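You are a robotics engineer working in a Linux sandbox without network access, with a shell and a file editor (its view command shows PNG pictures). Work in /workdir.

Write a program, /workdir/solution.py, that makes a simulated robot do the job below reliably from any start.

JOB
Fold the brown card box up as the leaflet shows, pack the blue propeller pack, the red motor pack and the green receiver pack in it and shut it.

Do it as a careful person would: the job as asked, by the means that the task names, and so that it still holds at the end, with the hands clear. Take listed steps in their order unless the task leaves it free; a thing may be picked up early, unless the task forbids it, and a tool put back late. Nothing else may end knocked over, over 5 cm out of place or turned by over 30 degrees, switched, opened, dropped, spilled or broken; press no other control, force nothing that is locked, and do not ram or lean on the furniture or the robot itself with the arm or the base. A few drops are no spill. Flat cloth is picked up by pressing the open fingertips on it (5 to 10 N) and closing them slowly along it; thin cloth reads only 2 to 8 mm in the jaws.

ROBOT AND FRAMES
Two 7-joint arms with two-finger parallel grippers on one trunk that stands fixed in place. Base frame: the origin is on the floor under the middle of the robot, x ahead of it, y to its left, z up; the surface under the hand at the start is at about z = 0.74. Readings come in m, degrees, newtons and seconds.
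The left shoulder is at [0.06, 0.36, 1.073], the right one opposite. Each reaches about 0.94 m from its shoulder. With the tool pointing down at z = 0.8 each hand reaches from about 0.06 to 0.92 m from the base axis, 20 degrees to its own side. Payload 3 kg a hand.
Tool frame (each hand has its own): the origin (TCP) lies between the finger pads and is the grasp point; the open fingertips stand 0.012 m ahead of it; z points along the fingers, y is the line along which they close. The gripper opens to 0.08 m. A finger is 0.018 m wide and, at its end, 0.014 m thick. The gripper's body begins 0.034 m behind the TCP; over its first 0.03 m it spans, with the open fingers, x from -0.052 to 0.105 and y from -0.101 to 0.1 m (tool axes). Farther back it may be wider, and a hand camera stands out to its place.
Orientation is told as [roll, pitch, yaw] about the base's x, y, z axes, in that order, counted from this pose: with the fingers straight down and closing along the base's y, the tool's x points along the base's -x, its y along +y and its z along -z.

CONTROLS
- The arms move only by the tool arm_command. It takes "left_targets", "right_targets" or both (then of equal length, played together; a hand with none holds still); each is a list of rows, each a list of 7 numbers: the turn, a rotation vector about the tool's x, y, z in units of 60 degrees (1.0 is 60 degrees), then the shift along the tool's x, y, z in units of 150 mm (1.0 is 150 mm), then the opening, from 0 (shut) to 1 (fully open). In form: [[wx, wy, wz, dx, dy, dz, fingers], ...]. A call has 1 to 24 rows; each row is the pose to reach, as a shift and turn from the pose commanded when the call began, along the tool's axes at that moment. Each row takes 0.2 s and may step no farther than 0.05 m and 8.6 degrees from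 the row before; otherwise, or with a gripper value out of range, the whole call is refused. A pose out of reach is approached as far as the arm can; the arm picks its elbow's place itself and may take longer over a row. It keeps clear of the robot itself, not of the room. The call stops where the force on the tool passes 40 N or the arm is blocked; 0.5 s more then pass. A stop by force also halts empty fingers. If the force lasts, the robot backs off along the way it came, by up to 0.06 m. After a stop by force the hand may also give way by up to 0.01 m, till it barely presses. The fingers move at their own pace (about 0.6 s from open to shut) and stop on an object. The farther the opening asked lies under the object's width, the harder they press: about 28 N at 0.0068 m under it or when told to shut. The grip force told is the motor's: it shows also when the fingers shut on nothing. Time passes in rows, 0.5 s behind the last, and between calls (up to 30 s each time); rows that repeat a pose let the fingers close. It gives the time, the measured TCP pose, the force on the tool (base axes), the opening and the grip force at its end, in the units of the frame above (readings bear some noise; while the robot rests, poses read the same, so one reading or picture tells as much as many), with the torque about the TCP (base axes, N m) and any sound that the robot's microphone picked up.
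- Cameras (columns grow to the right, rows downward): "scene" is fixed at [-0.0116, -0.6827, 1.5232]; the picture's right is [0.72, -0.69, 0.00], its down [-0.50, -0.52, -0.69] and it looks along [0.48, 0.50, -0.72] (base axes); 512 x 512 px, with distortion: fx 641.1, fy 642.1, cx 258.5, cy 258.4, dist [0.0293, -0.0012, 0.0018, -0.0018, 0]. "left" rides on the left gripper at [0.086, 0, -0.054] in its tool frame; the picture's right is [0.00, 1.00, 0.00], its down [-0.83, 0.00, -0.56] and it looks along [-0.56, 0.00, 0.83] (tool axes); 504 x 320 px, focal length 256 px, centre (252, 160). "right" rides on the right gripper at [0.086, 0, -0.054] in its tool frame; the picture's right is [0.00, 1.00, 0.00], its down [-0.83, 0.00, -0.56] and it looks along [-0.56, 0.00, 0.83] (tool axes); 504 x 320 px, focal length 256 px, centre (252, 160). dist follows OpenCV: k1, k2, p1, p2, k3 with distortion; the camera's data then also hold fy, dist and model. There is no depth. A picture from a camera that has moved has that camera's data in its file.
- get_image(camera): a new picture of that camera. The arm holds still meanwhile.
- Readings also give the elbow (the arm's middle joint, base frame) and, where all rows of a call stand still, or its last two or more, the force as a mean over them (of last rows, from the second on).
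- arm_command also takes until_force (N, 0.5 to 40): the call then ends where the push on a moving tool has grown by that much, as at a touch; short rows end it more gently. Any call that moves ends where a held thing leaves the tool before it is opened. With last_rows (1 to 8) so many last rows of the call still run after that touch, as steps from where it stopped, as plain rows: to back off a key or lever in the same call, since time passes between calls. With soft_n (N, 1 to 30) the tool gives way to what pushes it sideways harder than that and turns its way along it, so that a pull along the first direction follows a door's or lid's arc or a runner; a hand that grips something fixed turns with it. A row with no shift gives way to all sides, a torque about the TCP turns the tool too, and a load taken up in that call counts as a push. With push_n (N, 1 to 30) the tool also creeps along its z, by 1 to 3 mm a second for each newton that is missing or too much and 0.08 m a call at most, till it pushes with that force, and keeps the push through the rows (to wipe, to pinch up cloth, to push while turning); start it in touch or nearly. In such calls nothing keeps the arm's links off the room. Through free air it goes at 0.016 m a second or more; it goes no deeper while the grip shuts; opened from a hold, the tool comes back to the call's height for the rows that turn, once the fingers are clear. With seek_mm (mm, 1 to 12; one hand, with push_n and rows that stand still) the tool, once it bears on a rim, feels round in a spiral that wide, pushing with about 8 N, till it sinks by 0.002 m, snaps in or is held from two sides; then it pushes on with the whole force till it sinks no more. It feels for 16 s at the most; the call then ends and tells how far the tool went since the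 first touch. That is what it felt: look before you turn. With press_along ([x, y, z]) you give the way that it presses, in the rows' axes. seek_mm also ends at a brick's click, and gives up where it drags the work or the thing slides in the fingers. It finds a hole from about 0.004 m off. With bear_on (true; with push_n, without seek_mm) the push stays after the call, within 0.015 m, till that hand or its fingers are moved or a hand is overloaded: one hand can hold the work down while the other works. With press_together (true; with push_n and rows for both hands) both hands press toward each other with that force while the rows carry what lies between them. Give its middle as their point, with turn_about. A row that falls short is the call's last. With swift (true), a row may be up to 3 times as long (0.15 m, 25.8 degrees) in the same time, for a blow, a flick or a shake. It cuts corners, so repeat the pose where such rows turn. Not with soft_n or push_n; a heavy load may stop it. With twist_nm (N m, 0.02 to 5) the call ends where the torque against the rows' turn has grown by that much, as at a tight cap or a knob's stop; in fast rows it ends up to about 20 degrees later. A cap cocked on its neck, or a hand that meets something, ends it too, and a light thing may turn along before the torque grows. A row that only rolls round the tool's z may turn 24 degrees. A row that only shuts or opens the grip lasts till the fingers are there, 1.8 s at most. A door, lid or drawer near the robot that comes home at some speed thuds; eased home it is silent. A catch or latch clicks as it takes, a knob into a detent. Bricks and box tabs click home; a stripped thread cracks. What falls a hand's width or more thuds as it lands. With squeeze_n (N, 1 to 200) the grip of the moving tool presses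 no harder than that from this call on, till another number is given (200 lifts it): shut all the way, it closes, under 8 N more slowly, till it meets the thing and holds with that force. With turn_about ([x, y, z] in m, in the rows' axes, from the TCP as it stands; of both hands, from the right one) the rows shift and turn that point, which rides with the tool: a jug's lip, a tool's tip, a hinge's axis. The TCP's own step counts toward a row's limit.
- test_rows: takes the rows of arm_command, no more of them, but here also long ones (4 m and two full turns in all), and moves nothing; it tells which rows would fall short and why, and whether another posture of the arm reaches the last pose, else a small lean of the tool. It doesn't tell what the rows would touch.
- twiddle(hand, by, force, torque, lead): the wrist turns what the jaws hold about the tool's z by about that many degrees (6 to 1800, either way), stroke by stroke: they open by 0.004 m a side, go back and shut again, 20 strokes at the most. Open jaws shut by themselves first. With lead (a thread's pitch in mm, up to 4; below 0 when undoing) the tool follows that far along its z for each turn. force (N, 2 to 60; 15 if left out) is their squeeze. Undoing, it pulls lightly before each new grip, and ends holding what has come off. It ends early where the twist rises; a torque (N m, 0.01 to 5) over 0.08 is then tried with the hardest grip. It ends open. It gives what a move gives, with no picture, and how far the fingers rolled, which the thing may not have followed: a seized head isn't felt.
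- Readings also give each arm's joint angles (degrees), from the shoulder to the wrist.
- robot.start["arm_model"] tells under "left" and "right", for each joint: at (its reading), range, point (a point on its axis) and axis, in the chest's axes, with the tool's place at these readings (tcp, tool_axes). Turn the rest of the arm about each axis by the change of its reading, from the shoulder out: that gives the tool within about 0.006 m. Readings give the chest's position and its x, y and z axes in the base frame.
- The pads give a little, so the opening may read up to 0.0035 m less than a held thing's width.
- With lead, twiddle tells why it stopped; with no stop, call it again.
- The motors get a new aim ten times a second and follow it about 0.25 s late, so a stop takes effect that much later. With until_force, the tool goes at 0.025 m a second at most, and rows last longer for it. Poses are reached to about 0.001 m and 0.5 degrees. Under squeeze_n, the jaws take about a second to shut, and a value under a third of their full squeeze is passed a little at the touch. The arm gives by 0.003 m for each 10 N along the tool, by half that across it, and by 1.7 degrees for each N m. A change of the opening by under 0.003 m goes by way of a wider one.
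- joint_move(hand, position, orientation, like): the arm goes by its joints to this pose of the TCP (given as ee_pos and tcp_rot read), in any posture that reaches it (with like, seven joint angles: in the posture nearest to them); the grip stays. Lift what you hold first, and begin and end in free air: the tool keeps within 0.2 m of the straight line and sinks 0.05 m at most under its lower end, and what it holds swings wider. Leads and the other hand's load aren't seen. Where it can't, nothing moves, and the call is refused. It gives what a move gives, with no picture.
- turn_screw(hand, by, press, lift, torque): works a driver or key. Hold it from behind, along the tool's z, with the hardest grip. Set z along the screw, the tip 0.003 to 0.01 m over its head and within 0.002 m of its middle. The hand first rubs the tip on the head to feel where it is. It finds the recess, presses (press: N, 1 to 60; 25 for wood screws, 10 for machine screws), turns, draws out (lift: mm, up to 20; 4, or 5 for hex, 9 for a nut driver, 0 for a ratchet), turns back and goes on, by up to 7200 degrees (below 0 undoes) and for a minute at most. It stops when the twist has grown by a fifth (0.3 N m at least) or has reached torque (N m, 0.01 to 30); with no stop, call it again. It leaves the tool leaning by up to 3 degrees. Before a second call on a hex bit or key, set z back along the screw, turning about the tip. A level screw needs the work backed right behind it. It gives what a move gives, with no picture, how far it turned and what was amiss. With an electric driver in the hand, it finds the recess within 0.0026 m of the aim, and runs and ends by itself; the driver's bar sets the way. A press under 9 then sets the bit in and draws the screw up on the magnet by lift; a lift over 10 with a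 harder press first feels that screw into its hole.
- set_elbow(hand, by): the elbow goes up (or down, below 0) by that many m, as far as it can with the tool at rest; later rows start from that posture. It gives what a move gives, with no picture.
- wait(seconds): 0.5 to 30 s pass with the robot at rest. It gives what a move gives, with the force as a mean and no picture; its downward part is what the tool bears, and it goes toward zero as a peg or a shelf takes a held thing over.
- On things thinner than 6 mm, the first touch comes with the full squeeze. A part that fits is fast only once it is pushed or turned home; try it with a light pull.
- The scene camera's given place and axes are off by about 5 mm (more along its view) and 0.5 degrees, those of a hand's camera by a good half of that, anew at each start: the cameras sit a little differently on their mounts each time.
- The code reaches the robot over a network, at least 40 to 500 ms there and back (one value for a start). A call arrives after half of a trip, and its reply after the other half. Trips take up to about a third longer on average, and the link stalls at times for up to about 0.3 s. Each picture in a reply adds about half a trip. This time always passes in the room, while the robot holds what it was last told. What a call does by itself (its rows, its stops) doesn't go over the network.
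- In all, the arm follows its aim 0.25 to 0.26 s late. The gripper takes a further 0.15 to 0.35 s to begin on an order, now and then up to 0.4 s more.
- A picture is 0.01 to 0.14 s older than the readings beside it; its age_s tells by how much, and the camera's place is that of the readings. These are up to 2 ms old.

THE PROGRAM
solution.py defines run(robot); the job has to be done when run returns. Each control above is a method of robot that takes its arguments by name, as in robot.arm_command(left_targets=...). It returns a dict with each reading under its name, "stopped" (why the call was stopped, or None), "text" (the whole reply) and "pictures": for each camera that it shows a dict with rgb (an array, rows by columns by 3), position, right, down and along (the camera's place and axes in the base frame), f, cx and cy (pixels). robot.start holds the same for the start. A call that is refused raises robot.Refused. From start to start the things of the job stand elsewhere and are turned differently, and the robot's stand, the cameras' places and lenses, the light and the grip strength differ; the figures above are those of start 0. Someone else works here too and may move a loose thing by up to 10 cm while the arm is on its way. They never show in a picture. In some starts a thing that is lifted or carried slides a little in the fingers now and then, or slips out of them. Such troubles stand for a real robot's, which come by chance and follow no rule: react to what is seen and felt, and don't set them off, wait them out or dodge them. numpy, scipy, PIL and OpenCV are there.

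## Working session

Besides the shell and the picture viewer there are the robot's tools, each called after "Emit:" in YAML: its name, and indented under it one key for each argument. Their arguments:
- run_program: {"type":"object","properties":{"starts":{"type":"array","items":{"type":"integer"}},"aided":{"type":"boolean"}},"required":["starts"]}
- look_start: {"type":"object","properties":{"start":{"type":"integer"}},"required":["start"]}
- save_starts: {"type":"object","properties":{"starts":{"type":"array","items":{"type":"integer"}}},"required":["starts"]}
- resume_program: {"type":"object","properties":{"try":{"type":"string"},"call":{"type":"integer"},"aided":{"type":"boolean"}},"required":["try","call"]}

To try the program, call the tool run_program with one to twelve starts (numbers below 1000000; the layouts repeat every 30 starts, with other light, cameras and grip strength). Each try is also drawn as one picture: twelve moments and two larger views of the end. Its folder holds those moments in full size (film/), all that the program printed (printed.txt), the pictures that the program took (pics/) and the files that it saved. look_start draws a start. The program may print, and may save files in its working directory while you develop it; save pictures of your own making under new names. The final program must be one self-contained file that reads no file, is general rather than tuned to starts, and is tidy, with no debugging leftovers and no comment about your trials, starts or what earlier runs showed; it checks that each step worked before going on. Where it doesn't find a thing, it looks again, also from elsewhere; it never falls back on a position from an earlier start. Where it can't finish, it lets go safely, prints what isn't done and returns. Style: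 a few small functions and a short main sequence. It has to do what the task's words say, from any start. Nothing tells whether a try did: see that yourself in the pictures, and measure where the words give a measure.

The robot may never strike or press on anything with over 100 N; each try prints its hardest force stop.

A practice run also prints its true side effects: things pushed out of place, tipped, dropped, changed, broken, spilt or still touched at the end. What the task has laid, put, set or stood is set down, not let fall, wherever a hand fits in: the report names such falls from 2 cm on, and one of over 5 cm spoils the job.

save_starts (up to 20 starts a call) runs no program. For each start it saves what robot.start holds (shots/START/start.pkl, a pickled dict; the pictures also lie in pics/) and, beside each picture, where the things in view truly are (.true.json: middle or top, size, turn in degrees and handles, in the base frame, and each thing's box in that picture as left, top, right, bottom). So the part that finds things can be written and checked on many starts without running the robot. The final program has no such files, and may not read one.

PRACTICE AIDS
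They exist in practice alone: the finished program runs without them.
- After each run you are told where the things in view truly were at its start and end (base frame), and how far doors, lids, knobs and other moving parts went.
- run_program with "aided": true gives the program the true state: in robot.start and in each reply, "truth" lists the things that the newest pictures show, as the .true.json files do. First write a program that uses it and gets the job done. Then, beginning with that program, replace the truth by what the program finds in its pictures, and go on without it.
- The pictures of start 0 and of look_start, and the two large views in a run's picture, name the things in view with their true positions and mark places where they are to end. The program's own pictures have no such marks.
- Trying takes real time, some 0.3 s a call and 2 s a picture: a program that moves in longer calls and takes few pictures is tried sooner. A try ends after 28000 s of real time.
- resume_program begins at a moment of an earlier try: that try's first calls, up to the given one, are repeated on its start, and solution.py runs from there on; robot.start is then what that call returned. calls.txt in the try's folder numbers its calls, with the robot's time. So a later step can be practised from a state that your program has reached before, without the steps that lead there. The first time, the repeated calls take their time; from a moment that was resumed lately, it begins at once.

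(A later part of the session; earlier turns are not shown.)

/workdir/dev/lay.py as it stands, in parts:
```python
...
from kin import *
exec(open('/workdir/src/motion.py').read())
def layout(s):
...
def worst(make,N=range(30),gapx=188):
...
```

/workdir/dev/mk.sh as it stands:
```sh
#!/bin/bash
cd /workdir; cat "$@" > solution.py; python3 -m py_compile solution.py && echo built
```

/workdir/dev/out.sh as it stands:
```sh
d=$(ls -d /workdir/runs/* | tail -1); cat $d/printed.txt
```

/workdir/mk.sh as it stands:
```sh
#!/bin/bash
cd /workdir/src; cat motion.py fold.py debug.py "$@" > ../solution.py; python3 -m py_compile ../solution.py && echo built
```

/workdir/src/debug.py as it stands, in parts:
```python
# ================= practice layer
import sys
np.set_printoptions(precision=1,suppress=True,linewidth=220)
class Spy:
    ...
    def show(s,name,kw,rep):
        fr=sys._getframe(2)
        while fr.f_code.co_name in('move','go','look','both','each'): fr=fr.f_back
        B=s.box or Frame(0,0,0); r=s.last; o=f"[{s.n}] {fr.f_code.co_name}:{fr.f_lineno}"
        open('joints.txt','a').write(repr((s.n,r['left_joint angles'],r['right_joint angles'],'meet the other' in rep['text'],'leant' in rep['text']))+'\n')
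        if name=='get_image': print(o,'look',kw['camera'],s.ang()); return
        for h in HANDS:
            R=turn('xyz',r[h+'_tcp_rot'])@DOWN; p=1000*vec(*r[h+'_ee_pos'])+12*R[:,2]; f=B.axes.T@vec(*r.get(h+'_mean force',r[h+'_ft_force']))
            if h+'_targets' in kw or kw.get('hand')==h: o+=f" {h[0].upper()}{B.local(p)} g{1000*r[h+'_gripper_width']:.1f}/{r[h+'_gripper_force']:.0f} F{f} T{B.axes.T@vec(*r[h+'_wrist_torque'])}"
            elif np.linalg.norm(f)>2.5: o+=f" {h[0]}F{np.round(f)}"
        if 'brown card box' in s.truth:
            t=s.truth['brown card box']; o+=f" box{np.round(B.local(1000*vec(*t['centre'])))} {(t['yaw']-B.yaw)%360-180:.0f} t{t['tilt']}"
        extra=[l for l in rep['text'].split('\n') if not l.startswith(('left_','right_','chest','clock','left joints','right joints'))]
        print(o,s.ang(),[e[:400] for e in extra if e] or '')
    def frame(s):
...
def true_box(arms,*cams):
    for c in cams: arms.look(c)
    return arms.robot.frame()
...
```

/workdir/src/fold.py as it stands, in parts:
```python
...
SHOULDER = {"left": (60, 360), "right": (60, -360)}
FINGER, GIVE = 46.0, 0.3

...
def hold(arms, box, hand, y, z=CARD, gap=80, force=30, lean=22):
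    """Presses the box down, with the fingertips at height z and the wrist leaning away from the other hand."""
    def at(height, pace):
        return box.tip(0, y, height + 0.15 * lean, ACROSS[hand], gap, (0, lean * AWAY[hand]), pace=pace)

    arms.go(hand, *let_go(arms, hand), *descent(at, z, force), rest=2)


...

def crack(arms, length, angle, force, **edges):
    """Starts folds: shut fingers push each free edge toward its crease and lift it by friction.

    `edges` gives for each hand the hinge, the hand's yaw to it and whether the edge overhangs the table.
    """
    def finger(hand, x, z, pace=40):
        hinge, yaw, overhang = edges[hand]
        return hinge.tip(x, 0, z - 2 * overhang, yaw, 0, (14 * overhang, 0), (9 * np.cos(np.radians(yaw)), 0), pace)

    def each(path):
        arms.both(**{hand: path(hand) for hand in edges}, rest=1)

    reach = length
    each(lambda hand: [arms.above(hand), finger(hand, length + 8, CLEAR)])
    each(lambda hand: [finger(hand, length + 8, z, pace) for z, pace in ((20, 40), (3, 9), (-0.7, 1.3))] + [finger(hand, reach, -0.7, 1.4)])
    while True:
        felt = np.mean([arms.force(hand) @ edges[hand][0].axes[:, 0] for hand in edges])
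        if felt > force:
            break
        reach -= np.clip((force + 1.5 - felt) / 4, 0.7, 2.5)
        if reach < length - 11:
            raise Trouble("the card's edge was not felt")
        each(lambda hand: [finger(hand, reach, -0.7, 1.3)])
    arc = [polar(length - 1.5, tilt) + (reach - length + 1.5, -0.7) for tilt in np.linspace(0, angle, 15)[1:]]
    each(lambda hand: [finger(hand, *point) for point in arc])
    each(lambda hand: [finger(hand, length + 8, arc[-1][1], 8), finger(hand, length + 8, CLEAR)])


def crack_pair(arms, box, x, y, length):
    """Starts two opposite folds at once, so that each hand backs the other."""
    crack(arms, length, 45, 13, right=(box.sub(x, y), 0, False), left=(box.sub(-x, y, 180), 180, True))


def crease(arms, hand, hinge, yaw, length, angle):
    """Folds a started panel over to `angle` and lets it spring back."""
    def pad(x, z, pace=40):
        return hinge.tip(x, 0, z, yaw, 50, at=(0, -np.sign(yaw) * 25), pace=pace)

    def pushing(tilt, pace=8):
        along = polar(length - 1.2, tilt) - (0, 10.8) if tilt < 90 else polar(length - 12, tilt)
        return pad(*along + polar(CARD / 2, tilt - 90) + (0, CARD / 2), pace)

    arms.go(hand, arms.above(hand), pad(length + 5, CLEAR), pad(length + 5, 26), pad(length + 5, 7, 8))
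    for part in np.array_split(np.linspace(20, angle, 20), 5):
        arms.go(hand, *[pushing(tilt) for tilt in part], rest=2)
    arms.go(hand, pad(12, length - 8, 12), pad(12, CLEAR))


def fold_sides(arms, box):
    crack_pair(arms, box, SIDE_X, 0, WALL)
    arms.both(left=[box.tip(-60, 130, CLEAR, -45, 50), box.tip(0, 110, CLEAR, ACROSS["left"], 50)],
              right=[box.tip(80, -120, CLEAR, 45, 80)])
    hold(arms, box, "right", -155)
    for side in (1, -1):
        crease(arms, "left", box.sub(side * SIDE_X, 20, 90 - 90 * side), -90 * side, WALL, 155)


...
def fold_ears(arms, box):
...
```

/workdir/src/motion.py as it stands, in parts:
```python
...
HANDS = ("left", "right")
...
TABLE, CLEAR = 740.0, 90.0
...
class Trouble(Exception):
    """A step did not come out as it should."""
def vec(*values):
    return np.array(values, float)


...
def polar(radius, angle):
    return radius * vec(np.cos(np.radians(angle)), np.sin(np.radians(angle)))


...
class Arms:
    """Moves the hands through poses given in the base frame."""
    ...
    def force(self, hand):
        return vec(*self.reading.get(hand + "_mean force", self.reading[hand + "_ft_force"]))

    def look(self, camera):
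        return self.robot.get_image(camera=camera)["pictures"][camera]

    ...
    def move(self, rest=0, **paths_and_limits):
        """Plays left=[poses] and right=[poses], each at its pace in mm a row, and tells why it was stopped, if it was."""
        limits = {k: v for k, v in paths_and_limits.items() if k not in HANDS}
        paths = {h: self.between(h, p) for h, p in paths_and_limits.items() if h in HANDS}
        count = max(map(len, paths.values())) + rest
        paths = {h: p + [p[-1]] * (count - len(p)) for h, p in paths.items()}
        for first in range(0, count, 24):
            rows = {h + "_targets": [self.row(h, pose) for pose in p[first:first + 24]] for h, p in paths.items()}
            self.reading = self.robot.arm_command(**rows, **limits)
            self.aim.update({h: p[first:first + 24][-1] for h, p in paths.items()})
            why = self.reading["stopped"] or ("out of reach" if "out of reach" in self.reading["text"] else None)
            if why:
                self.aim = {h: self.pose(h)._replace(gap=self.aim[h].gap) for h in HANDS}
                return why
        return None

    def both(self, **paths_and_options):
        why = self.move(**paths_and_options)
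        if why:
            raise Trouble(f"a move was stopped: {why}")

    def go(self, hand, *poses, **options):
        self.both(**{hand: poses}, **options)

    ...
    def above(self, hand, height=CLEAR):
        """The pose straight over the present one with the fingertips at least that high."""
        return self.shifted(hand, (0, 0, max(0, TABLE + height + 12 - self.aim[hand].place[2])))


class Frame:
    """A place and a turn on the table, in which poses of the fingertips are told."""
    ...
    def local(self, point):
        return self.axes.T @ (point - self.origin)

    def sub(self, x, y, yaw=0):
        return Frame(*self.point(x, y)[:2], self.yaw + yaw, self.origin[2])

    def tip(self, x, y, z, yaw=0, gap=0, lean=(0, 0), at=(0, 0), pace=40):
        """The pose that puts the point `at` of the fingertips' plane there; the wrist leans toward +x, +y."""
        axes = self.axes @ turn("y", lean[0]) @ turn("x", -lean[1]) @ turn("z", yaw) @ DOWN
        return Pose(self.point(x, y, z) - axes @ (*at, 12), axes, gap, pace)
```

```bash
cd /workdir; cat > dev/s1.py <<'EOF'
from lay import *
from multiprocessing import Pool
import itertools
N=[1,7,11,15,19,21,23,27]
def pair(b,far,yf,yn,wf,wn,lf,ln,x=112,z=30):
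    near='left' if far=='right' else 'right'
    half=lambda w:9*abs(np.cos(np.radians(w)))+14*abs(np.sin(np.radians(w)))
    return {far:b.tip(x+half(wf),yf,z,wf,0,(0,lf)),near:b.tip(-x-half(wn),yn,z,wn,0,(0,ln))}
def f(a): return a,worst(lambda b:pair(b,*a),N)
if __name__=='__main__':
    V=[('right',-d,d,wf,wn,-l,l) for d in(0,25) for l in (0,10) for wf,wn in((0,0),(20,0),(20,-20),(0,-20),(20,20),(20,-45))]
    V+=[('left',d,-d,wf,wn,l,-l) for d in(0,25) for l in (0,10) for wf,wn in((0,0),(-20,20))]
    with Pool(2) as p:
        for a,s in p.map(f,V): print(a,s)
EOF
export OMP_NUM_THREADS=1; cd dev; time python3 s1.py
```

```text
('right', 0, 0, 0, 0, 0, 0)  jr 26@15 leaf 64@1 jl 34@11 arms 3@21:l7-l5
('right', 0, 0, 20, 0, 0, 0)  jr 26@15 leaf 44@1 jl 34@11 arms 5@21:l7-l5
('right', 0, 0, 20, -20, 0, 0)  jr 26@15 leaf 44@1 jl 33@11 arms 9@21:l7-l5
('right', 0, 0, 0, -20, 0, 0)  jr 26@15 leaf 64@1 jl 33@11 arms 6@21:l7-l5
('right', 0, 0, 20, 20, 0, 0)  jr 26@15 leaf 44@1 jl 20@15 arms 9@21:l7-l5
('right', 0, 0, 20, -45, 0, 0)  jr 26@15 leaf 44@1 jl 33@11 arms 11@21:l7-l5
('right', 0, 0, 0, 0, -10, 10)  jr 25@15 leaf 63@1 jl 28@23 arms 31@19:l7-l5
('right', 0, 0, 20, 0, -10, 10)  jr 26@15 leaf 37@1 jl 28@23 arms 34@19:l7-l5
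('right', 0, 0, 20, -20, -10, 10)  jr 26@15 leaf 37@1 jl 28@11 arms 37@21:l7-l5
('right', 0, 0, 0, -20, -10, 10)  jr 25@15 leaf 63@1 jl 28@11 arms 34@21:l7-l5
('right', 0, 0, 20, 20, -10, 10)  jr 26@15 leaf 37@1 jl 23@15 arms 37@21:l7-l5
('right', 0, 0, 20, -45, -10, 10)  jr 26@15 leaf 37@1 jl 27@23 arms 40@21:l7-l5
('right', -25, 25, 0, 0, 0, 0)  jr 25@15 leaf 64@1 jl 29@23 arms 10@21:l7-l5
('right', -25, 25, 20, 0, 0, 0)  jr 26@15 leaf 44@1 jl 29@23 arms 14@19:l7-l5
('right', -25, 25, 20, -20, 0, 0)  jr 26@15 leaf 44@1 jl 29@11 arms 18@19:l7-l5
('right', -25, 25, 0, -20, 0, 0)  jr 25@15 leaf 64@1 jl 29@11 arms 14@21:l7-l5
('right', -25, 25, 20, 20, 0, 0)  jr 26@15 leaf 44@1 jl 20@15 arms 18@19:l7-l5
('right', -25, 25, 20, -45, 0, 0)  jr 26@15 leaf 44@1 jl 29@11 arms 21@19:l7-l5
('right', -25, 25, 0, 0, -10, 10)  jr 25@15 leaf 63@1 jl 24@23 arms 54@11:l6-l5
('right', -25, 25, 20, 0, -10, 10)  jr 26@7 leaf 37@1 jl 24@23 arms 58@11:l6-l5
('right', -25, 25, 20, -20, -10, 10)  jr 26@7 leaf 37@1 jl 24@23 arms 62@11:l6-l5
('right', -25, 25, 0, -20, -10, 10)  jr 25@15 leaf 63@1 jl 24@23 arms 58@11:l6-l5
('right', -25, 25, 20, 20, -10, 10)  jr 26@7 leaf 37@1 jl 24@15 arms 62@11:l6-l5
('right', -25, 25, 20, -45, -10, 10)  jr 26@7 leaf 37@1 jl 23@23 arms 64@11:l6-l5
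('left', 0, 0, 0, 0, 0, 0)  jl 14@1 leaf 64@1 jr -191@15 arms -72@15:l5-l7
('left', 0, 0, -20, 20, 0, 0)  jl 13@1 leaf 44@1 jr -219@15 arms -72@15:l5-l7
('left', 0, 0, 0, 0, 10, -10)  jl 21@1 leaf 63@1 jr -211@15 arms -52@15:l6-hand
('left', 0, 0, -20, 20, 10, -10)  jl 21@1 leaf 37@1 jr -218@15 arms -56@15:l6-hand
('left', 25, -25, 0, 0, 0, 0)  jl 20@1 leaf 64@1 jr -374@15 arms 1@1:l5-l7
('left', 25, -25, -20, 20, 0, 0)  jl 19@1 leaf 44@1 jr -372@15 arms -27@7:l5-l7
('left', 25, -25, 0, 0, 10, -10)  jl 25@1 leaf 63@1 jr -204@15 arms -42@15:l5-hand
('left', 25, -25, -20, 20, 10, -10)  jl 25@1 leaf 37@1 jr -371@15 arms -10@1:l5-l5
real	0m6.852s
user	0m11.685s
sys	0m0.125s
```

```bash
cd /workdir/dev; cat > s1.py <<'EOF'
from lay import *
from multiprocessing import Pool
N=[1,3,7,9,11,14,15,19,21,23,27,29]
def pair(b,s,far,yf,yn,wf,wn,lf,ln,x=100,z=28):
    near='left' if far=='right' else 'right'
    b=Frame(b.origin[0],min(b.origin[1]+s,max(b.origin[1],-60)),0)
    half=lambda w:9*abs(np.cos(np.radians(w)))+14*abs(np.sin(np.radians(w)))
    return {far:b.tip(x+half(wf),yf,z,wf,0,(0,lf)),near:b.tip(-x-half(wn),yn,z,wn,0,(0,ln))}
def f(a): return a,worst(lambda b:pair(b,*a),N)
if __name__=='__main__':
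    V=[(s,'right',-250,-215,0,wn,-lr,l) for s in(0,60,120) for lr,l in ((10,10),(10,20),(5,30)) for wn in(0,-30)]
    with Pool(2) as p:
        for a,s in p.map(f,V): print(a,s)
EOF
export OMP_NUM_THREADS=1; time python3 s1.py
```

```text
(0, 'right', -250, -215, 0, 0, -10, 10)  jr 23@23 leaf 73@3 jl -37@1 arms 37@21:l7-l5
(0, 'right', -250, -215, 0, -30, -10, 10)  jr 23@23 leaf 73@3 jl -37@1 arms 42@21:l7-l5
(0, 'right', -250, -215, 0, 0, -10, 20)  jr 23@23 leaf 73@3 jl -16@15 arms 51@11:l6-l6
(0, 'right', -250, -215, 0, -30, -10, 20)  jr 23@23 leaf 73@3 jl -11@15 arms 56@11:l6-l6
(0, 'right', -250, -215, 0, 0, -5, 30)  jr 22@23 leaf 73@3 jl 10@15 arms 58@11:l6-l6
(0, 'right', -250, -215, 0, -30, -5, 30)  jr 22@23 leaf 73@3 jl 11@1 arms 62@11:l6-l6
(60, 'right', -250, -215, 0, 0, -10, 10)  jr 22@7 leaf 73@1 jl 14@1 arms 33@21:l7-l5
(60, 'right', -250, -215, 0, -30, -10, 10)  jr 22@7 leaf 73@1 jl 14@1 arms 38@21:l7-l5
(60, 'right', -250, -215, 0, 0, -10, 20)  jr 22@7 leaf 73@1 jl 21@1 arms 51@11:l6-l6
(60, 'right', -250, -215, 0, -30, -10, 20)  jr 22@7 leaf 73@1 jl 22@1 arms 56@11:l6-l6
(60, 'right', -250, -215, 0, 0, -5, 30)  jr 21@7 leaf 73@1 jl 25@23 arms 58@11:l6-l6
(60, 'right', -250, -215, 0, -30, -5, 30)  jr 21@7 leaf 73@1 jl 25@23 arms 62@11:l6-l6
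(120, 'right', -250, -215, 0, 0, -10, 10)  jr 21@7 leaf 73@1 jl 27@1 arms 33@19:l7-l5
(120, 'right', -250, -215, 0, -30, -10, 10)  jr 21@7 leaf 73@1 jl 28@1 arms 38@19:l7-l5
(120, 'right', -250, -215, 0, 0, -10, 20)  jr 21@7 leaf 73@1 jl 32@1 arms 51@11:l6-l6
(120, 'right', -250, -215, 0, -30, -10, 20)  jr 21@7 leaf 73@1 jl 32@1 arms 56@11:l6-l6
(120, 'right', -250, -215, 0, 0, -5, 30)  jr 21@7 leaf 73@1 jl 25@23 arms 58@11:l6-l6
(120, 'right', -250, -215, 0, -30, -5, 30)  jr 21@7 leaf 73@1 jl 25@23 arms 62@11:l6-l6
real	0m5.149s
user	0m9.497s
sys	0m0.105s
```

```bash
cd /workdir; python3 - <<'EOF'
import re
s=open('src/fold.py').read()
a=s.index('def crack(arms'); b=s.index('def crease(')
s=s[:a]+'''def crack(arms, length, angle, force, **edges):
    """Starts folds: shut fingers push each free edge toward its crease and lift it by friction.

    `edges` gives for each hand the hinge, the hand's yaw to it and its lean along it.
    """
    def finger(hand, x, z, pace=40):
        hinge, yaw, lean = edges[hand]
        return hinge.tip(x + 9, 0, z + polar(14, abs(lean))[1], yaw, 0, (0, lean), pace=pace)

    def each(*steps):
        arms.both(**{hand: [finger(hand, *step) for step in steps] for hand in edges}, rest=1)

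    arms.both(**{hand: [arms.above(hand), *[finger(hand, length + 8, z) for z in (CLEAR, 20)], finger(hand, length + 8, 4, 8)]
                 for hand in edges})
    depth = force / 8
    each((length + 8, -1, 1.3), (length - depth, -1, 1.5))
    while (felt := np.mean([arms.force(hand) @ edges[hand][0].axes[:, 0] for hand in edges])) < force:
        depth += np.clip((force + 1.5 - felt) / 4, 0.7, 2.5)
        if depth > 14:
            raise Trouble("the card's edge was not felt")
        each((length - depth, -1, 1.3))
    for part in np.array_split(np.linspace(0, angle, 16)[1:], 5):
        each(*[polar(length, tilt) - (depth - np.interp(tilt, (12, 45), (0, felt / 4 - 2)), 1) for tilt in part])
    each((length + 8, polar(length, angle)[1], 8), (length + 8, CLEAR))


def crack_pair(arms, box, x, y, length, lean=10):
    """Starts two opposite folds at once, so that each hand backs the other."""
    crack(arms, length, 45, 25, right=(box.sub(x, y - 16), 0, -10), left=(box.sub(-x, y + 16, 180), 180, -lean))


'''+s[b:]
open('src/fold.py','w').write(s)
s=open('src/motion.py').read()
s=s.replace('''            if why:
                self.aim = {h: self.pose(h)._replace(gap=self.aim[h].gap) for h in HANDS}
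                return why
''','''            for hand in HANDS:
                pose, aim = self.pose(hand), self.aim[hand]
                astray = np.linalg.norm(self.force(hand)) < 1.8 and np.linalg.norm(pose.place - aim.place) > 1.8
                if why or astray:
                    self.aim[hand] = pose._replace(gap=aim.gap)
            if why:
                return why
''')
open('src/motion.py','w').write(s)
EOF
cat > src/t2.py <<'EOF'
def run(robot):
    arms=Arms(Spy(robot)); box=true_box(arms,'right','left')
    fold_sides(arms,box)
    arms.look('right'); arms.look('scene')
    arms.go('left',arms.above('left')); box=true_box(arms,'left')
    fold_ears(arms,box)
    arms.look('left'); arms.look('scene')
EOF
./mk.sh t2.py
```

```text
built
```

Emit:
resume_program:
  try: "052_start5"
  call: 8
  aided: true

```text
start 5: the program ran to its end; ended at 151 s after 65 calls; force stops 0; side effects: spares box inner is still touched; picture: runs/056_start5/film.png
truly, at the start (base frame, m): brown card box middle [0.473, -0.14, 0.741], turned 179.0 degrees; blue propeller pack middle [0.391, 0.129, 0.749], turned -26.0 degrees; brown card box inside top [0.473, -0.141, 0.743], turned 179.0 degrees; red motor pack middle [0.551, 0.09, 0.75], turned -56.0 degrees; green receiver pack middle [0.579, 0.172, 0.748], turned -29.0 degrees; box leaflet middle [0.699, -0.17, 0.873], turned -90.0 degrees; brown card box left side middle [0.57, -0.14, 0.741], turned to -0.0 degrees (shut 90.0, open 0.0); brown card box left back ear middle [0.569, -0.252, 0.741], turned to 0.0 degrees (shut 90.0, open 0.0); brown card box back wall middle [0.472, -0.252, 0.741], turned to -0.0 degrees (shut 90.0, open 0.0); brown card box left front ear middle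 [0.571, -0.028, 0.741], turned to -0.0 degrees (shut 90.0, open 0.0); brown card box left lid wing middle [0.558, -0.363, 0.741], turned to 0.0 degrees (shut 90.0, open 0.0); brown card box front wall middle [0.474, -0.027, 0.741], turned to -0.0 degrees (shut 90.0, open 0.0); brown card box lid middle [0.471, -0.359, 0.741], turned to 0.0 degrees (shut 90.0, open 0.0); brown card box right side middle [0.376, -0.139, 0.741], turned to -0.0 degrees (shut 90.0, open 0.0); brown card box right back ear middle [0.375, -0.25, 0.741], turned to 0.0 degrees (shut 90.0, open 0.0); brown card box wall top middle [0.474, 0.002, 0.741], turned to -0.0 degrees (shut 90.0, open 0.0)
truly, at the end (base frame, m): brown card box middle [0.428, -0.142, 0.742], turned 176.0 degrees; blue propeller pack middle [0.391, 0.129, 0.749], turned -26.0 degrees; brown card box inside top [0.428, -0.144, 0.743], turned 176.0 degrees; red motor pack middle [0.551, 0.09, 0.75], turned -56.0 degrees; green receiver pack middle [0.579, 0.172, 0.748], turned -29.0 degrees; brown card box inner wall middle [0.438, 0.027, 0.741], turned to 0.0 degrees (shut 90.0, open 0.0); brown card box wall top middle [0.437, -0.001, 0.741], turned to -0.0 degrees (shut 90.0, open 0.0); brown card box front wall middle [0.435, -0.03, 0.741], turned to -0.0 degrees (shut 90.0, open 0.0); brown card box left back ear middle [0.517, -0.26, 0.748], turned to 0.0 degrees (shut 90.0, open 0.0); brown card box back wall middle [0.421, -0.254, 0.742], turned to -0.0 degrees (shut 90.0, open 0.0); brown card box right front ear middle [0.339, -0.024, 0.748], turned to 0.1 degrees (shut 90.0, open 0.0); brown card box left front ear middle [0.531, -0.036, 0.748], turned to -0.0 degrees (shut 90.0, open 0.0); brown card box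 left side middle [0.524, -0.148, 0.748], turned to 13.6 degrees (shut 90.0, open 0.0); brown card box left lid wing middle [0.501, -0.37, 0.742], turned to 0.2 degrees (shut 90.0, open 0.0); brown card box lid middle [0.414, -0.361, 0.742], turned to 0.0 degrees (shut 90.0, open 0.0); brown card box right back ear middle [0.325, -0.248, 0.748], turned to 0.0 degrees (shut 90.0, open 0.0)
truly, parts that move: brown card box left side turns from 90 (shut) to 0 (open) degrees: -0 at the start, -0 to 48.5 on the way, 13.6 at the end; brown card box left back ear turns from 90 (shut) to 0 (open) degrees: 0 at the start, 0 to 0 on the way, 0 at the end; brown card box back wall turns from 90 (shut) to 0 (open) degrees: -0 at the start, -0.1 to -0 on the way, -0 at the end; brown card box left front ear turns from 90 (shut) to 0 (open) degrees: -0 at the start, -0 to -0 on the way, -0 at the end; brown card box left lid wing turns from 90 (shut) to 0 (open) degrees: 0 at the start, 0 to 0.2 on the way, 0.2 at the end; brown card box front wall turns from 90 (shut) to 0 (open) degrees: -0 at the start, -0 to -0 on the way, -0 at the end; brown card box lid turns from 90 (shut) to 0 (open) degrees: 0 at the start, 0 to 0.1 on the way, 0 at the end; brown card box right side turns from 90 (shut) to 0 (open) degrees: -0 at the start, -0.1 to 45.7 on the way, 15.2 at the end
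22.] box[-0.  0.  2.] -1 t0 ls=14 
[45] fold_ear:241 L[39.4 93.9 34.6] g0.0/26 F[-0.1  0.3  0.4] T[-0. -0.  0.] rF[-1.  0. 22.] box[-0.  0.  2.] -1 t0 ls=14 
[46] fold_ear:242 L[63.9 94.9 36.2] g47.7/0 F[0.1 0.  0. ] T[ 0.  0. -0.] rF[ 0.  3. 23.] box[-0.  0.  2.] -1 t0 ls=14 
[47] fold_ear:244 L[65.8 45.5 35.4] g13.6/0 F[-0.1  0.2  0. ] T[0. 0. 0.] rF[-1.  2. 22.] box[-0.  0.  2.] -1 t0 ls=14 
[48] fold_ear:245 L[ 62.6 101.7  78.4] g46.9/0 F[ 0.  -0.4  0.5] T[-0. -0.  0.] rF[ 0.  2. 22.] box[-0.  0.  2.] -1 t0 ls=14 
[49] hold:152 R[  -0.9 -239.2    6.3] g79.7/0 F[-1.1  2.2 24.9] T[-0.   0.1 -0. ] box[-0.  0.  1.] -1 t0 ls=14 
[50] fold_ear:239 L[ -97.1 -120.    36.7] g0.0/26 F[-0.6 -0.  -0.2] T[-0.  0.  0.] rF[-1.  2. 25.] box[-0.  0.  2.] -1 t0 ls=14 rs=15 
[51] fold_ear:240 L[ -66.5 -123.    35.5] g0.0/26 F[-0.1 -0.   0.1] T[0. 0. 0.] rF[-2.  2. 25.] box[-0.  0.  2.] -1 t0 ls=14 rs=15 
[52] fold_ear:241 L[-39.6 -94.4  35. ] g0.0/27 F[ 0.5 -0.1  0.2] T[ 0. -0. -0.] rF[-0.  1. 25.] box[-0.  0.  2.] -1 t0 ls=14 rs=15 
[53] fold_ear:242 L[-62.1 -94.9  35.7] g47.6/0 F[-0.9 -0.7  0.4] T[-0. -0.  0.] rF[-1.  3. 26.] box[-0.  0.  2.] -1 t0 ls=14 rs=15 
[54] fold_ear:244 L[-67.1 -46.3  35.9] g13.4/0 F[-0.3  0.2  0.1] T[-0. -0. -0.] rF[-1.  2. 25.] box[-0.  0.  2.] -1 t0 ls=14 rs=15 
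[55] fold_ear:245 L[ -65.7 -101.8   80.6] g46.7/0 F[ 1.   0.7 -0.8] T[-0.  0.  0.] rF[-1.  2. 26.] box[-0.  0.  2.] -1 t0 ls=14 rs=15 
[56] fold_ears:255 L[ -1.3 176.9  91.3] g79.7/0 F[1.4 0.1 0.7] T[-0. -0. -0.] rF[-2.  2. 25.] box[-0.  0.  2.] -1 t0  
[57] hold:152 L[ -0.  176.2   6.3] g79.8/0 F[-6.   0.6 24.7] T[0.1 0.3 0.1] rF[-0.  2. 25.] box[-0.  0.  2.] -1 t0  
[58] fold_ear:239 lF[-6.  2. 25.] R[  97.6 -118.6   36.2] g0.0/27 F[ 1.   0.8 -1. ] T[-0.  0.  0.] box[-0.  0.  2.] -1 t0 ls=14 
[59] fold_ear:240 lF[-5.  3. 25.] R[  65.1 -124.4   34.9] g0.0/26 F[0.4 0.2 0. ] T[ 0. -0.  0.] box[-0.  0.  2.] -1 t0 ls=14 
[60] fold_ear:241 lF[-6.  2. 25.] R[ 38.4 -96.   35.5] g0.0/26 F[-0.9 -0.3 -0.1] T[-0. -0.  0.] box[-0.  0.  2.] -1 t0 ls=14 
[61] fold_ear:242 lF[-6.  2. 26.] R[ 63.5 -95.7  36. ] g47.5/0 F[ 0.1  0.1 -0.4] T[-0.   0.   0.1] box[-0.  0.  2.] -1 t0 ls=14 
[62] fold_ear:244 lF[-5.  2. 25.] R[ 68.2 -45.9  34.4] g12.8/0 F[-0.1  0.3 -0.2] T[-0. -0. -0.] box[-0.  0.  2.] -1 t0 ls=14 rs=15 
[63] fold_ear:245 lF[-4.  1. 24.] R[  64.9 -101.3   80.2] g46.7/0 F[-0.8 -0.5  0.2] T[ 0.  0. -0.] box[-0.  0.  2.] -1 t0 ls=14 
[64] run:355 look left ls=14
[65] run:355 look scene ls=14
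```

```bash
cd /workdir; bash dev/out.sh | cut -c1-230
```

```text
[1] true_box:328 look right 
[2] true_box:328 look left 
frame [ 416.4 -137.4  740. ] -0.3
[3] crack:188 L[-139.5   18.1    4.9] g0.0/26 F[0.5 0.1 0.8] T[ 0. -0.  0.] R[137.  -12.5   5.3] g0.1/27 F[0.2 0.  0. ] T[ 0. -0.  0.] box[-0.  0.  2.] 0 t0  
[4] crack:191 L[-130.9   14.9    0.8] g0.0/27 F[-3.8  0.4  0.6] T[-0.  0. -0.] R[131.3 -18.    2.7] g0.1/27 F[ 5.6 -1.   2.3] T[-0. -0.  0.] box[ 1. -3.  2.] -1 t0  
[5] crack:196 L[-130.9   14.8    0.8] g0.0/27 F[-10.1   0.7   1.6] T[-0.   0.1 -0.1] R[131.  -18.3   2.7] g0.1/27 F[10.  -0.9  1.3] T[-0.  -0.1  0. ] box[ 1. -3.  2.] -1 t0  
[6] crack:196 L[-131.1   14.8    0.8] g0.0/27 F[-15.1   1.4   3.6] T[-0.   0.1 -0.1] R[130.4 -19.6   3.4] g0.1/27 F[15.9 -1.9 -0.4] T[-0.  -0.2 -0. ] box[-0. -3.  2.] -2 t0  
[7] crack:196 L[-131.1   14.9    0.8] g0.0/26 F[-20.    2.5   5.1] T[-0.   0.2 -0.1] R[130.3 -19.7   4.4] g0.1/27 F[20.5 -2.2  0. ] T[-0.  -0.3 -0. ] box[-0. -3.  2.] -2 t0 ls=2 
[8] crack:196 L[-131.2   15.     0.8] g0.0/26 F[-24.3   3.3   6. ] T[ 0.   0.2 -0. ] R[130.  -20.2   4.6] g0.1/27 F[24.2 -2.9  0.2] T[-0.  -0.3 -0. ] box[-0. -4.  2.] -2 t0 ls=2 
[9] crack:196 L[-131.3   15.     0.8] g0.0/26 F[-24.7   3.6   6.5] T[-0.   0.2 -0. ] R[129.7 -20.4   5.9] g0.1/26 F[27.4 -4.2  2.1] T[ 0.  -0.3 -0. ] box[-0. -4.  2.] -2 t0 ls=3 
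[10] crack:198 L[-130.1   15.6    6.7] g0.0/26 F[-25.    3.9   0.6] T[ 0.1  0.3 -0. ] R[128.6 -20.8  14. ] g0.1/26 F[24.6 -2.9  0.9] T[-0.  -0.3 -0. ] box[-0. -4.  1.] -2 t0 ls=12 rs=6 
[11] crack:198 L[-126.9   16.3   15.1] g0.0/26 F[-22.1   2.8   2.1] T[ 0.   0.2 -0. ] R[126.7 -20.5  20.8] g0.1/27 F[20.9 -4.5  1.9] T[-0.  -0.2  0.2] box[ 2. -3.  1.] -2 t0 ls=20 rs=16 
[12] crack:198 L[-123.2   15.5   23.9] g0.0/27 F[-18.4   3.7   3.5] T[0.  0.2 0. ] R[123.1 -20.   28.9] g0.1/27 F[16.8 -4.4  4.6] T[-0.  -0.2  0.2] box[ 2. -3.  1.] -2 t0 ls=30 rs=26 
[13] crack:198 L[-118.7   15.4   31.7] g0.0/27 F[-14.9   2.6   5.9] T[0.  0.1 0.1] R[119.2 -19.8  35.6] g0.1/27 F[13.3 -3.5  5.3] T[-0.1 -0.1  0.1] box[ 2. -3.  1.] -2 t0 ls=39 rs=36 
[14] crack:198 L[-113.    15.1   38.4] g0.0/27 F[-10.4   3.4   5.9] T[0.1 0.1 0.1] R[113.2 -19.9  41.2] g0.1/27 F[10.8 -3.4  5.5] T[-0.1 -0.1  0.1] box[ 2. -3.  1.] -2 t0 ls=48 rs=46 
[15] crack:199 L[-139.1   15.    91.7] g0.0/26 F[-0.1  0.5 -0.1] T[-0. -0.  0.] R[139.6 -18.1  91. ] g0.1/27 F[-1.1  0.2  0.5] T[ 0. -0.  0.] box[12. -5.  1.] -3 t0 ls=21 rs=19 
[16] fold_sides:224 L[ -0.4 109.5  89.6] g49.8/0 F[ 0.8 -0.6 -0.4] T[ 0. -0.  0.] R[  79.3 -119.4   89.1] g79.7/0 F[0.1 0.  0.4] T[ 0. -0. -0.] box[12. -5.  1.] -3 t0 ls=21 rs=19 
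[17] hold:152 R[  -0.3 -155.     6. ] g79.7/1 F[-2.7 -0.2 23. ] T[-0.1  0.   0. ] box[12. -5.  2.] -3 t0  
[18] hold:152 R[  -0.3 -155.     6. ] g79.7/0 F[-3.1  0.7 23.1] T[-0.1  0.1  0. ] box[12. -5.  2.] -3 t0  
[19] crease:216 L[101.5  19.1   8.8] g50.1/1 F[ 1.1 -0.9  0.6] T[-0.  -0.1 -0. ] rF[-4.  1. 23.] box[12. -5.  1.] -3 t0 ls=6 
[20] crease:218 L[85.  19.8 20.9] g50.1/0 F[ 0.   0.2 -0.2] T[0. 0. 0.] rF[-3.  1. 23.] box[12. -5.  2.] -3 t0 ls=14 
[21] crease:218 L[66.3 20.4 35.2] g50.1/0 F[-0.1 -0.1  0.1] T[-0. -0. -0.] rF[-3.  0. 23.] box[12. -5.  2.] -3 t0 ls=14 rs=19 
[22] crease:218 L[42.3 20.4 39.8] g50.1/0 F[-0.2  0.2 -0.2] T[-0. -0. -0.] rF[-3.  1. 23.] box[12. -5.  2.] -3 t0 ls=14 rs=19 
[23] crease:218 L[23.9 19.7 33.4] g50.1/0 F[-0.1 -0.  -0.1] T[-0. -0. -0.] rF[-3.  1. 23.] box[12. -5.  2.] -3 t0 ls=14 rs=19 
[24] crease:218 L[10.5 19.4 19.5] g50.1/0 F[-0.1 -0.2  0.1] T[-0. -0. -0.] rF[-3.  0. 23.] box[12. -5.  2.] -3 t0 ls=14 rs=19 
[25] crease:219 L[57.5 19.6 90.6] g50.1/0 F[ 0.2  0.1 -0.1] T[-0.  0.  0.] rF[-3.  1. 22.] box[12. -5.  2.] -3 t0 ls=14 
[26] crease:216 L[-102.2   20.2    7.6] g50.1/0 F[-0.6  1.1  3.6] T[ 0.  -0.1  0. ] rF[-3. -0. 24.] box[12. -5.  1.] -3 t0 rs=12 
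[27] crease:218 L[-85.5  20.1  22.5] g50.1/0 F[0.1 0.1 0.2] T[ 0. -0. -0.] rF[-2.  0. 23.] box[12. -5.  2.] -3 t0 rs=15 
[28] crease:218 L[-65.6  20.6  36.9] g50.1/0 F[ 0.1 -0.2  0.1] T[-0.  0. -0.] rF[-2.  0. 23.] box[12. -5.  2.] -3 t0 rs=15 
[29] crease:218 L[-42.9  20.9  40.9] g50.1/0 F[ 0.2 -0.1 -0.3] T[-0.  0.  0.] rF[-2.  0. 23.] box[12. -5.  2.] -3 t0 ls=14 rs=15 
[30] crease:218 L[-24.8  20.3  34.5] g50.1/0 F[ 0.1  0.4 -0.1] T[ 0. -0.  0.] rF[-2.  0. 23.] box[12. -5.  2.] -3 t0 ls=14 rs=15 
[31] crease:218 L[-11.7  19.3  19.2] g50.1/0 F[-0.1  0.5 -0.2] T[0.  0.  0.1] rF[-2.  0. 23.] box[12. -5.  2.] -3 t0 ls=14 rs=15 
[32] crease:219 L[-59.9  20.4  89.2] g50.1/0 F[-0.2 -0.6 -0.8] T[-0.  0.  0.] rF[-3.  0. 21.] box[12. -5.  2.] -4 t0 rs=15 
[33] run:352 look right rs=15
[34] run:352 look scene ls=14 rs=15
[35] run:353 L[-59.8  20.1  89.2] g50.1/0 F[-0.2 -0.2 -0.2] T[-0. -0.  0.] rF[-2.  0. 23.] box[12. -5.  2.] -4 t0 ls=14 rs=15 
[36] true_box:328 look left ls=14 rs=15
frame [ 428.  -142.4  740. ] -3.4
[37] fold_ear:239 L[-98.9 119.4  35.7] g0.1/26 F[ 0.2  0.1 -0.7] T[-0. -0.  0.] rF[-1.  1. 23.] box[-0.  0.  2.] -1 t0 rs=15 
[38] fold_ear:240 L[-65.1 123.2  36.2] g0.1/26 F[-0.9  0.4 -0.2] T[-0.  0.  0.] rF[ 0.  2. 22.] box[-0.  0.  2.] -1 t0 rs=15 
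[39] fold_ear:241 L[-39.6  95.4  35.3] g0.1/25 F[-0.3 -0.9 -0.2] T[0. 0. 0.] rF[-0.  2. 22.] box[-0.  0.  2.] -1 t0 rs=15 
[40] fold_ear:242 L[-63.8  96.6  36.1] g47.1/0 F[ 0.5 -0.2  0.9] T[-0. -0. -0.] rF[-1.  2. 23.] box[-0.  0.  2.] -1 t0 rs=15 
[41] fold_ear:244 L[-67.   45.1  34.2] g13.1/0 F[ 0.   0.1 -0.3] T[-0.  0.  0.] rF[-0.  2. 22.] box[-0.  0.  2.] -1 t0 rs=15 
[42] fold_ear:245 L[-64.4 101.5  78.2] g47.5/0 F[ 0.7 -0.3 -0.1] T[-0.  0. -0.] rF[ 0.  2. 22.] box[-0.  0.  2.] -1 t0 rs=15 
[43] fold_ear:239 L[100.1 119.3  35.3] g0.0/27 F[-0.4  0.1 -0.3] T[-0. -0.  0.] rF[-1.  1. 23.] box[-0.  0.  2.] -1 t0 ls=14 
[44] fold_ear:240 L[ 66.5 122.3  36.3] g0.0/26 F[ 0.2 -0.1 -1.1] T[ 0. -0.  0.] rF[-0.  1. 22.] box[-0.  0.  2.] -1 t0 ls=14 
[45] fold_ear:241 L[39.4 93.9 34.6] g0.0/26 F[-0.1  0.3  0.4] T[-0. -0.  0.] rF[-1.  0. 22.] box[-0.  0.  2.] -1 t0 ls=14 
[46] fold_ear:242 L[63.9 94.9 36.2] g47.7/0 F[0.1 0.  0. ] T[ 0.  0. -0.] rF[ 0.  3. 23.] box[-0.  0.  2.] -1 t0 ls=14 
[47] fold_ear:244 L[65.8 45.5 35.4] g13.6/0 F[-0.1  0.2  0. ] T[0. 0. 0.] rF[-1.  2. 22.] box[-0.  0.  2.] -1 t0 ls=14 
[48] fold_ear:245 L[ 62.6 101.7  78.4] g46.9/0 F[ 0.  -0.4  0.5] T[-0. -0.  0.] rF[ 0.  2. 22.] box[-0.  0.  2.] -1 t0 ls=14 
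[49] hold:152 R[  -0.9 -239.2    6.3] g79.7/0 F[-1.1  2.2 24.9] T[-0.   0.1 -0. ] box[-0.  0.  1.] -1 t0 ls=14 
[50] fold_ear:239 L[ -97.1 -120.    36.7] g0.0/26 F[-0.6 -0.  -0.2] T[-0.  0.  0.] rF[-1.  2. 25.] box[-0.  0.  2.] -1 t0 ls=14 rs=15 
[51] fold_ear:240 L[ -66.5 -123.    35.5] g0.0/26 F[-0.1 -0.   0.1] T[0. 0. 0.] rF[-2.  2. 25.] box[-0.  0.  2.] -1 t0 ls=14 rs=15 
[52] fold_ear:241 L[-39.6 -94.4  35. ] g0.0/27 F[ 0.5 -0.1  0.2] T[ 0. -0. -0.] rF[-0.  1. 25.] box[-0.  0.  2.] -1 t0 ls=14 rs=15 
[53] fold_ear:242 L[-62.1 -94.9  35.7] g47.6/0 F[-0.9 -0.7  0.4] T[-0. -0.  0.] rF[-1.  3. 26.] box[-0.  0.  2.] -1 t0 ls=14 rs=15 
[54] fold_ear:244 L[-67.1 -46.3  35.9] g13.4/0 F[-0.3  0.2  0.1] T[-0. -0. -0.] rF[-1.  2. 25.] box[-0.  0.  2.] -1 t0 ls=14 rs=15 
[55] fold_ear:245 L[ -65.7 -101.8   80.6] g46.7/0 F[ 1.   0.7 -0.8] T[-0.  0.  0.] rF[-1.  2. 26.] box[-0.  0.  2.] -1 t0 ls=14 rs=15 
[56] fold_ears:255 L[ -1.3 176.9  91.3] g79.7/0 F[1.4 0.1 0.7] T[-0. -0. -0.] rF[-2.  2. 25.] box[-0.  0.  2.] -1 t0  
[57] hold:152 L[ -0.  176.2   6.3] g79.8/0 F[-6.   0.6 24.7] T[0.1 0.3 0.1] rF[-0.  2. 25.] box[-0.  0.  2.] -1 t0  
[58] fold_ear:239 lF[-6.  2. 25.] R[  97.6 -118.6   36.2] g0.0/27 F[ 1.   0.8 -1. ] T[-0.  0.  0.] box[-0.  0.  2.] -1 t0 ls=14 
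[59] fold_ear:240 lF[-5.  3. 25.] R[  65.1 -124.4   34.9] g0.0/26 F[0.4 0.2 0. ] T[ 0. -0.  0.] box[-0.  0.  2.] -1 t0 ls=14 
[60] fold_ear:241 lF[-6.  2. 25.] R[ 38.4 -96.   35.5] g0.0/26 F[-0.9 -0.3 -0.1] T[-0. -0.  0.] box[-0.  0.  2.] -1 t0 ls=14 
[61] fold_ear:242 lF[-6.  2. 26.] R[ 63.5 -95.7  36. ] g47.5/0 F[ 0.1  0.1 -0.4] T[-0.   0.   0.1] box[-0.  0.  2.] -1 t0 ls=14 
[62] fold_ear:244 lF[-5.  2. 25.] R[ 68.2 -45.9  34.4] g12.8/0 F[-0.1  0.3 -0.2] T[-0. -0. -0.] box[-0.  0.  2.] -1 t0 ls=14 rs=15 
[63] fold_ear:245 lF[-4.  1. 24.] R[  64.9 -101.3   80.2] g46.7/0 F[-0.8 -0.5  0.2] T[ 0.  0. -0.] box[-0.  0.  2.] -1 t0 ls=14 
[64] run:355 look left ls=14
[65] run:355 look scene ls=14
```

```bash
cd /workdir; python3 - <<'EOF'
s=open('src/fold.py').read()
s=s.replace('''    for part in np.array_split(np.linspace(0, angle, 16)[1:], 5):
        each(*[polar(length, tilt) - (depth - np.interp(tilt, (12, 45), (0, felt / 4 - 2)), 1) for tilt in part])
    each((length + 8, polar(length, angle)[1], 8), (length + 8, CLEAR))
''','''    each(*[polar(length, tilt) - (depth - np.interp(tilt, (12, 45), (0, felt / 4 - 1)), 1) for tilt in np.linspace(3, angle, 14)])
    each(*[polar(length, tilt) - (0, 3) for tilt in np.linspace(angle, 15, 7)], (length + 8, 10, 5), (length + 8, CLEAR))
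''')
s=s.replace("depth = force / 8","depth = force / 5").replace("FINGER, GIVE = 46.0, 0.3","FINGER, GIVE = 46.0, 0.37")
s=s.replace('''    hold(arms, box, "right", -155)
''','''    box = true_box(arms, "left", "right")
    hold(arms, box, "right", -155)
''')
s=s.replace('''    for part in np.array_split(np.linspace(20, angle, 20), 5):
        arms.go(hand, *[pushing(tilt) for tilt in part], rest=2)
''','''    for part in np.array_split(np.linspace(20, angle, 20), 3):
        arms.go(hand, *[pushing(tilt) for tilt in part], rest=1)
''')
open('src/fold.py','w').write(s)
s=open('src/debug.py').read()
s=s.replace("import sys\n","import sys,builtins\ndef print(*a): builtins.print(*a,file=open('log.txt','a'))\n")
s=s.replace(""" F{f} T{B.axes.T@vec(*r[h+'_wrist_torque'])}\"""",""" F{np.round(f).astype(int)}\"""").replace("F{np.round(f)}","F{np.round(f).astype(int)}")
s=s.replace("""box{np.round(B.local(1000*vec(*t['centre'])))} {(t['yaw']-B.yaw)%360-180:.0f} t{t['tilt']}\"""","""b{np.round(B.local(1000*vec(*t['centre']))-(0,0,1.5)).astype(int)}{(t['yaw']-B.yaw)%360-180:.0f}\"+(f" t{t['tilt']}" if t['tilt'] else '')""")
s=s.replace("[e[:400] for e in extra if e]","[e[:160] for e in extra if e]")
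open('src/debug.py','w').write(s)
EOF
cat > dev/out.sh <<'EOF'
d=$(ls -d /workdir/runs/* | tail -1); cat $d/log.txt 2>/dev/null | sed 's/  */ /g; s/\[ /[/g; s/ \]/]/g' | cut -c1-${1:-220}; tail -n 4 $d/printed.txt
EOF
./mk.sh t2.py
```

```text
built
```

Emit:
resume_program:
  try: "052_start5"
  call: 8
  aided: true

```text
start 5: the program crashed; ended at 81 s after 32 calls; force stops 1, the hardest at 40 N; side effects: spares box lid is still touched; spares box right front ear is still touched; picture: runs/057_start5/film.png
truly, at the start (base frame, m): brown card box middle [0.473, -0.14, 0.741], turned 179.0 degrees; blue propeller pack middle [0.391, 0.129, 0.749], turned -26.0 degrees; brown card box inside top [0.473, -0.141, 0.743], turned 179.0 degrees; red motor pack middle [0.551, 0.09, 0.75], turned -56.0 degrees; green receiver pack middle [0.579, 0.172, 0.748], turned -29.0 degrees; box leaflet middle [0.699, -0.17, 0.873], turned -90.0 degrees; brown card box left side middle [0.57, -0.14, 0.741], turned to -0.0 degrees (shut 90.0, open 0.0); brown card box left back ear middle [0.569, -0.252, 0.741], turned to 0.0 degrees (shut 90.0, open 0.0); brown card box back wall middle [0.472, -0.252, 0.741], turned to -0.0 degrees (shut 90.0, open 0.0); brown card box left front ear middle [0.571, -0.028, 0.741], turned to -0.0 degrees (shut 90.0, open 0.0); brown card box left lid wing middle [0.558, -0.363, 0.741], turned to 0.0 degrees (shut 90.0, open 0.0); brown card box front wall middle [0.474, -0.027, 0.741], turned to -0.0 degrees (shut 90.0, open 0.0); brown card box lid middle [0.471, -0.359, 0.741], turned to 0.0 degrees (shut 90.0, open 0.0); brown card box right side middle [0.376, -0.139, 0.741], turned to -0.0 degrees (shut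 90.0, open 0.0); brown card box right back ear middle [0.375, -0.25, 0.741], turned to 0.0 degrees (shut 90.0, open 0.0); brown card box wall top middle [0.474, 0.002, 0.741], turned to -0.0 degrees (shut 90.0, open 0.0)
truly, at the end (base frame, m): brown card box middle [0.445, -0.165, 0.742], turned 170.0 degrees; blue propeller pack middle [0.391, 0.129, 0.749], turned -26.0 degrees; brown card box inside top [0.445, -0.166, 0.744], turned 170.0 degrees; red motor pack middle [0.551, 0.09, 0.75], turned -56.0 degrees; green receiver pack middle [0.579, 0.172, 0.748], turned -29.0 degrees; brown card box right front ear middle [0.399, -0.044, 0.77], turned to 20.0 degrees (shut 90.0, open 0.0); brown card box back wall middle [0.425, -0.275, 0.741], turned to 0.4 degrees (shut 90.0, open 0.0); brown card box right back ear middle [0.35, -0.261, 0.766], turned to -0.8 degrees (shut 90.0, open 0.0); brown card box lid middle [0.406, -0.38, 0.741], turned to 0.0 degrees (shut 90.0, open 0.0); brown card box left back ear middle [0.503, -0.289, 0.766], turned to -0.5 degrees (shut 90.0, open 0.0); brown card box front wall middle [0.465, -0.054, 0.742], turned to -1.6 degrees (shut 90.0, open 0.0); brown card box wall top middle [0.47, -0.026, 0.742], turned to 0.3 degrees (shut 90.0, open 0.0); brown card box inner wall middle [0.475, 0.002, 0.742], turned to 0.9 degrees (shut 90.0, open 0.0); brown card box right lid wing middle [0.32, -0.368, 0.742], turned to 0.5 degrees (shut 90.0, open 0.0); brown card box left lid wing middle [0.491, -0.399, 0.742], turned to 0.4 degrees (shut 90.0, open 0.0); brown card box right side middle [0.37, -0.151, 0.767], turned to 78.6 degrees (shut 90.0, open 0.0)
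truly, parts that move: brown card box left side turns from 90 (shut) to 0 (open) degrees: -0 at the start, -0 to 140.3 on the way, 73 at the end; brown card box left back ear turns from 90 (shut) to 0 (open) degrees: 0 at the start, -5.6 to 0 on the way, -0.5 at the end; brown card box back wall turns from 90 (shut) to 0 (open) degrees: -0 at the start, -1.4 to 0.4 on the way, 0.4 at the end; brown card box left front ear turns from 90 (shut) to 0 (open) degrees: -0 at the start, -5.6 to -0 on the way, -0.6 at the end; brown card box left lid wing turns from 90 (shut) to 0 (open) degrees: 0 at the start, 0 to 0.4 on the way, 0.4 at the end; brown card box front wall turns from 90 (shut) to 0 (open) degrees: -0 at the start, -1.6 to 0.8 on the way, -1.6 at the end; brown card box lid turns from 90 (shut) to 0 (open) degrees: 0 at the start, 0 to 1.1 on the way, 0 at the end; brown card box right side turns from 90 (shut) to 0 (open) degrees: -0 at the start, -1.2 to 141 on the way, 78.6 at the end
Traceback (most recent call last):
  File "solution.py", line 355, in run
    fold_ears(arms,box)
    ~~~~~~~~~^^^^^^^^^^
  File "solution.py", line 250, in fold_ears
    fold_ear(arms, box, "left", side, 1)
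    ~~~~~~~~^^^^^^^^^^^^^^^^^^^^^^^^^^^^
  File "solution.py", line 241, in fold_ear
    arms.go(hand, *[behind(angle) for angle in np.linspace(48, 88, 4)], rest=1)
    ~~~~~~~^^^^^^^^^^^^^^^^^^^^^^^^^^^^^^^^^^^^^^^^^^^^^^^^^^^^^^^^^^^^^^^^^^^^
  File "solution.py", line 96, in go
    self.both(**{hand: poses}, **options)
    ~~~~~~~~~^^^^^^^^^^^^^^^^^^^^^^^^^^^^
  File "solution.py", line 93, in both
    raise Trouble(f"a move was stopped: {why}")
<run_path>.Trouble: a move was stopped: stopped in row 5 (left hand): the force on the tool passed its limit at 40 N (the readings are from after the stop); the commanded pose is now the measured one
```

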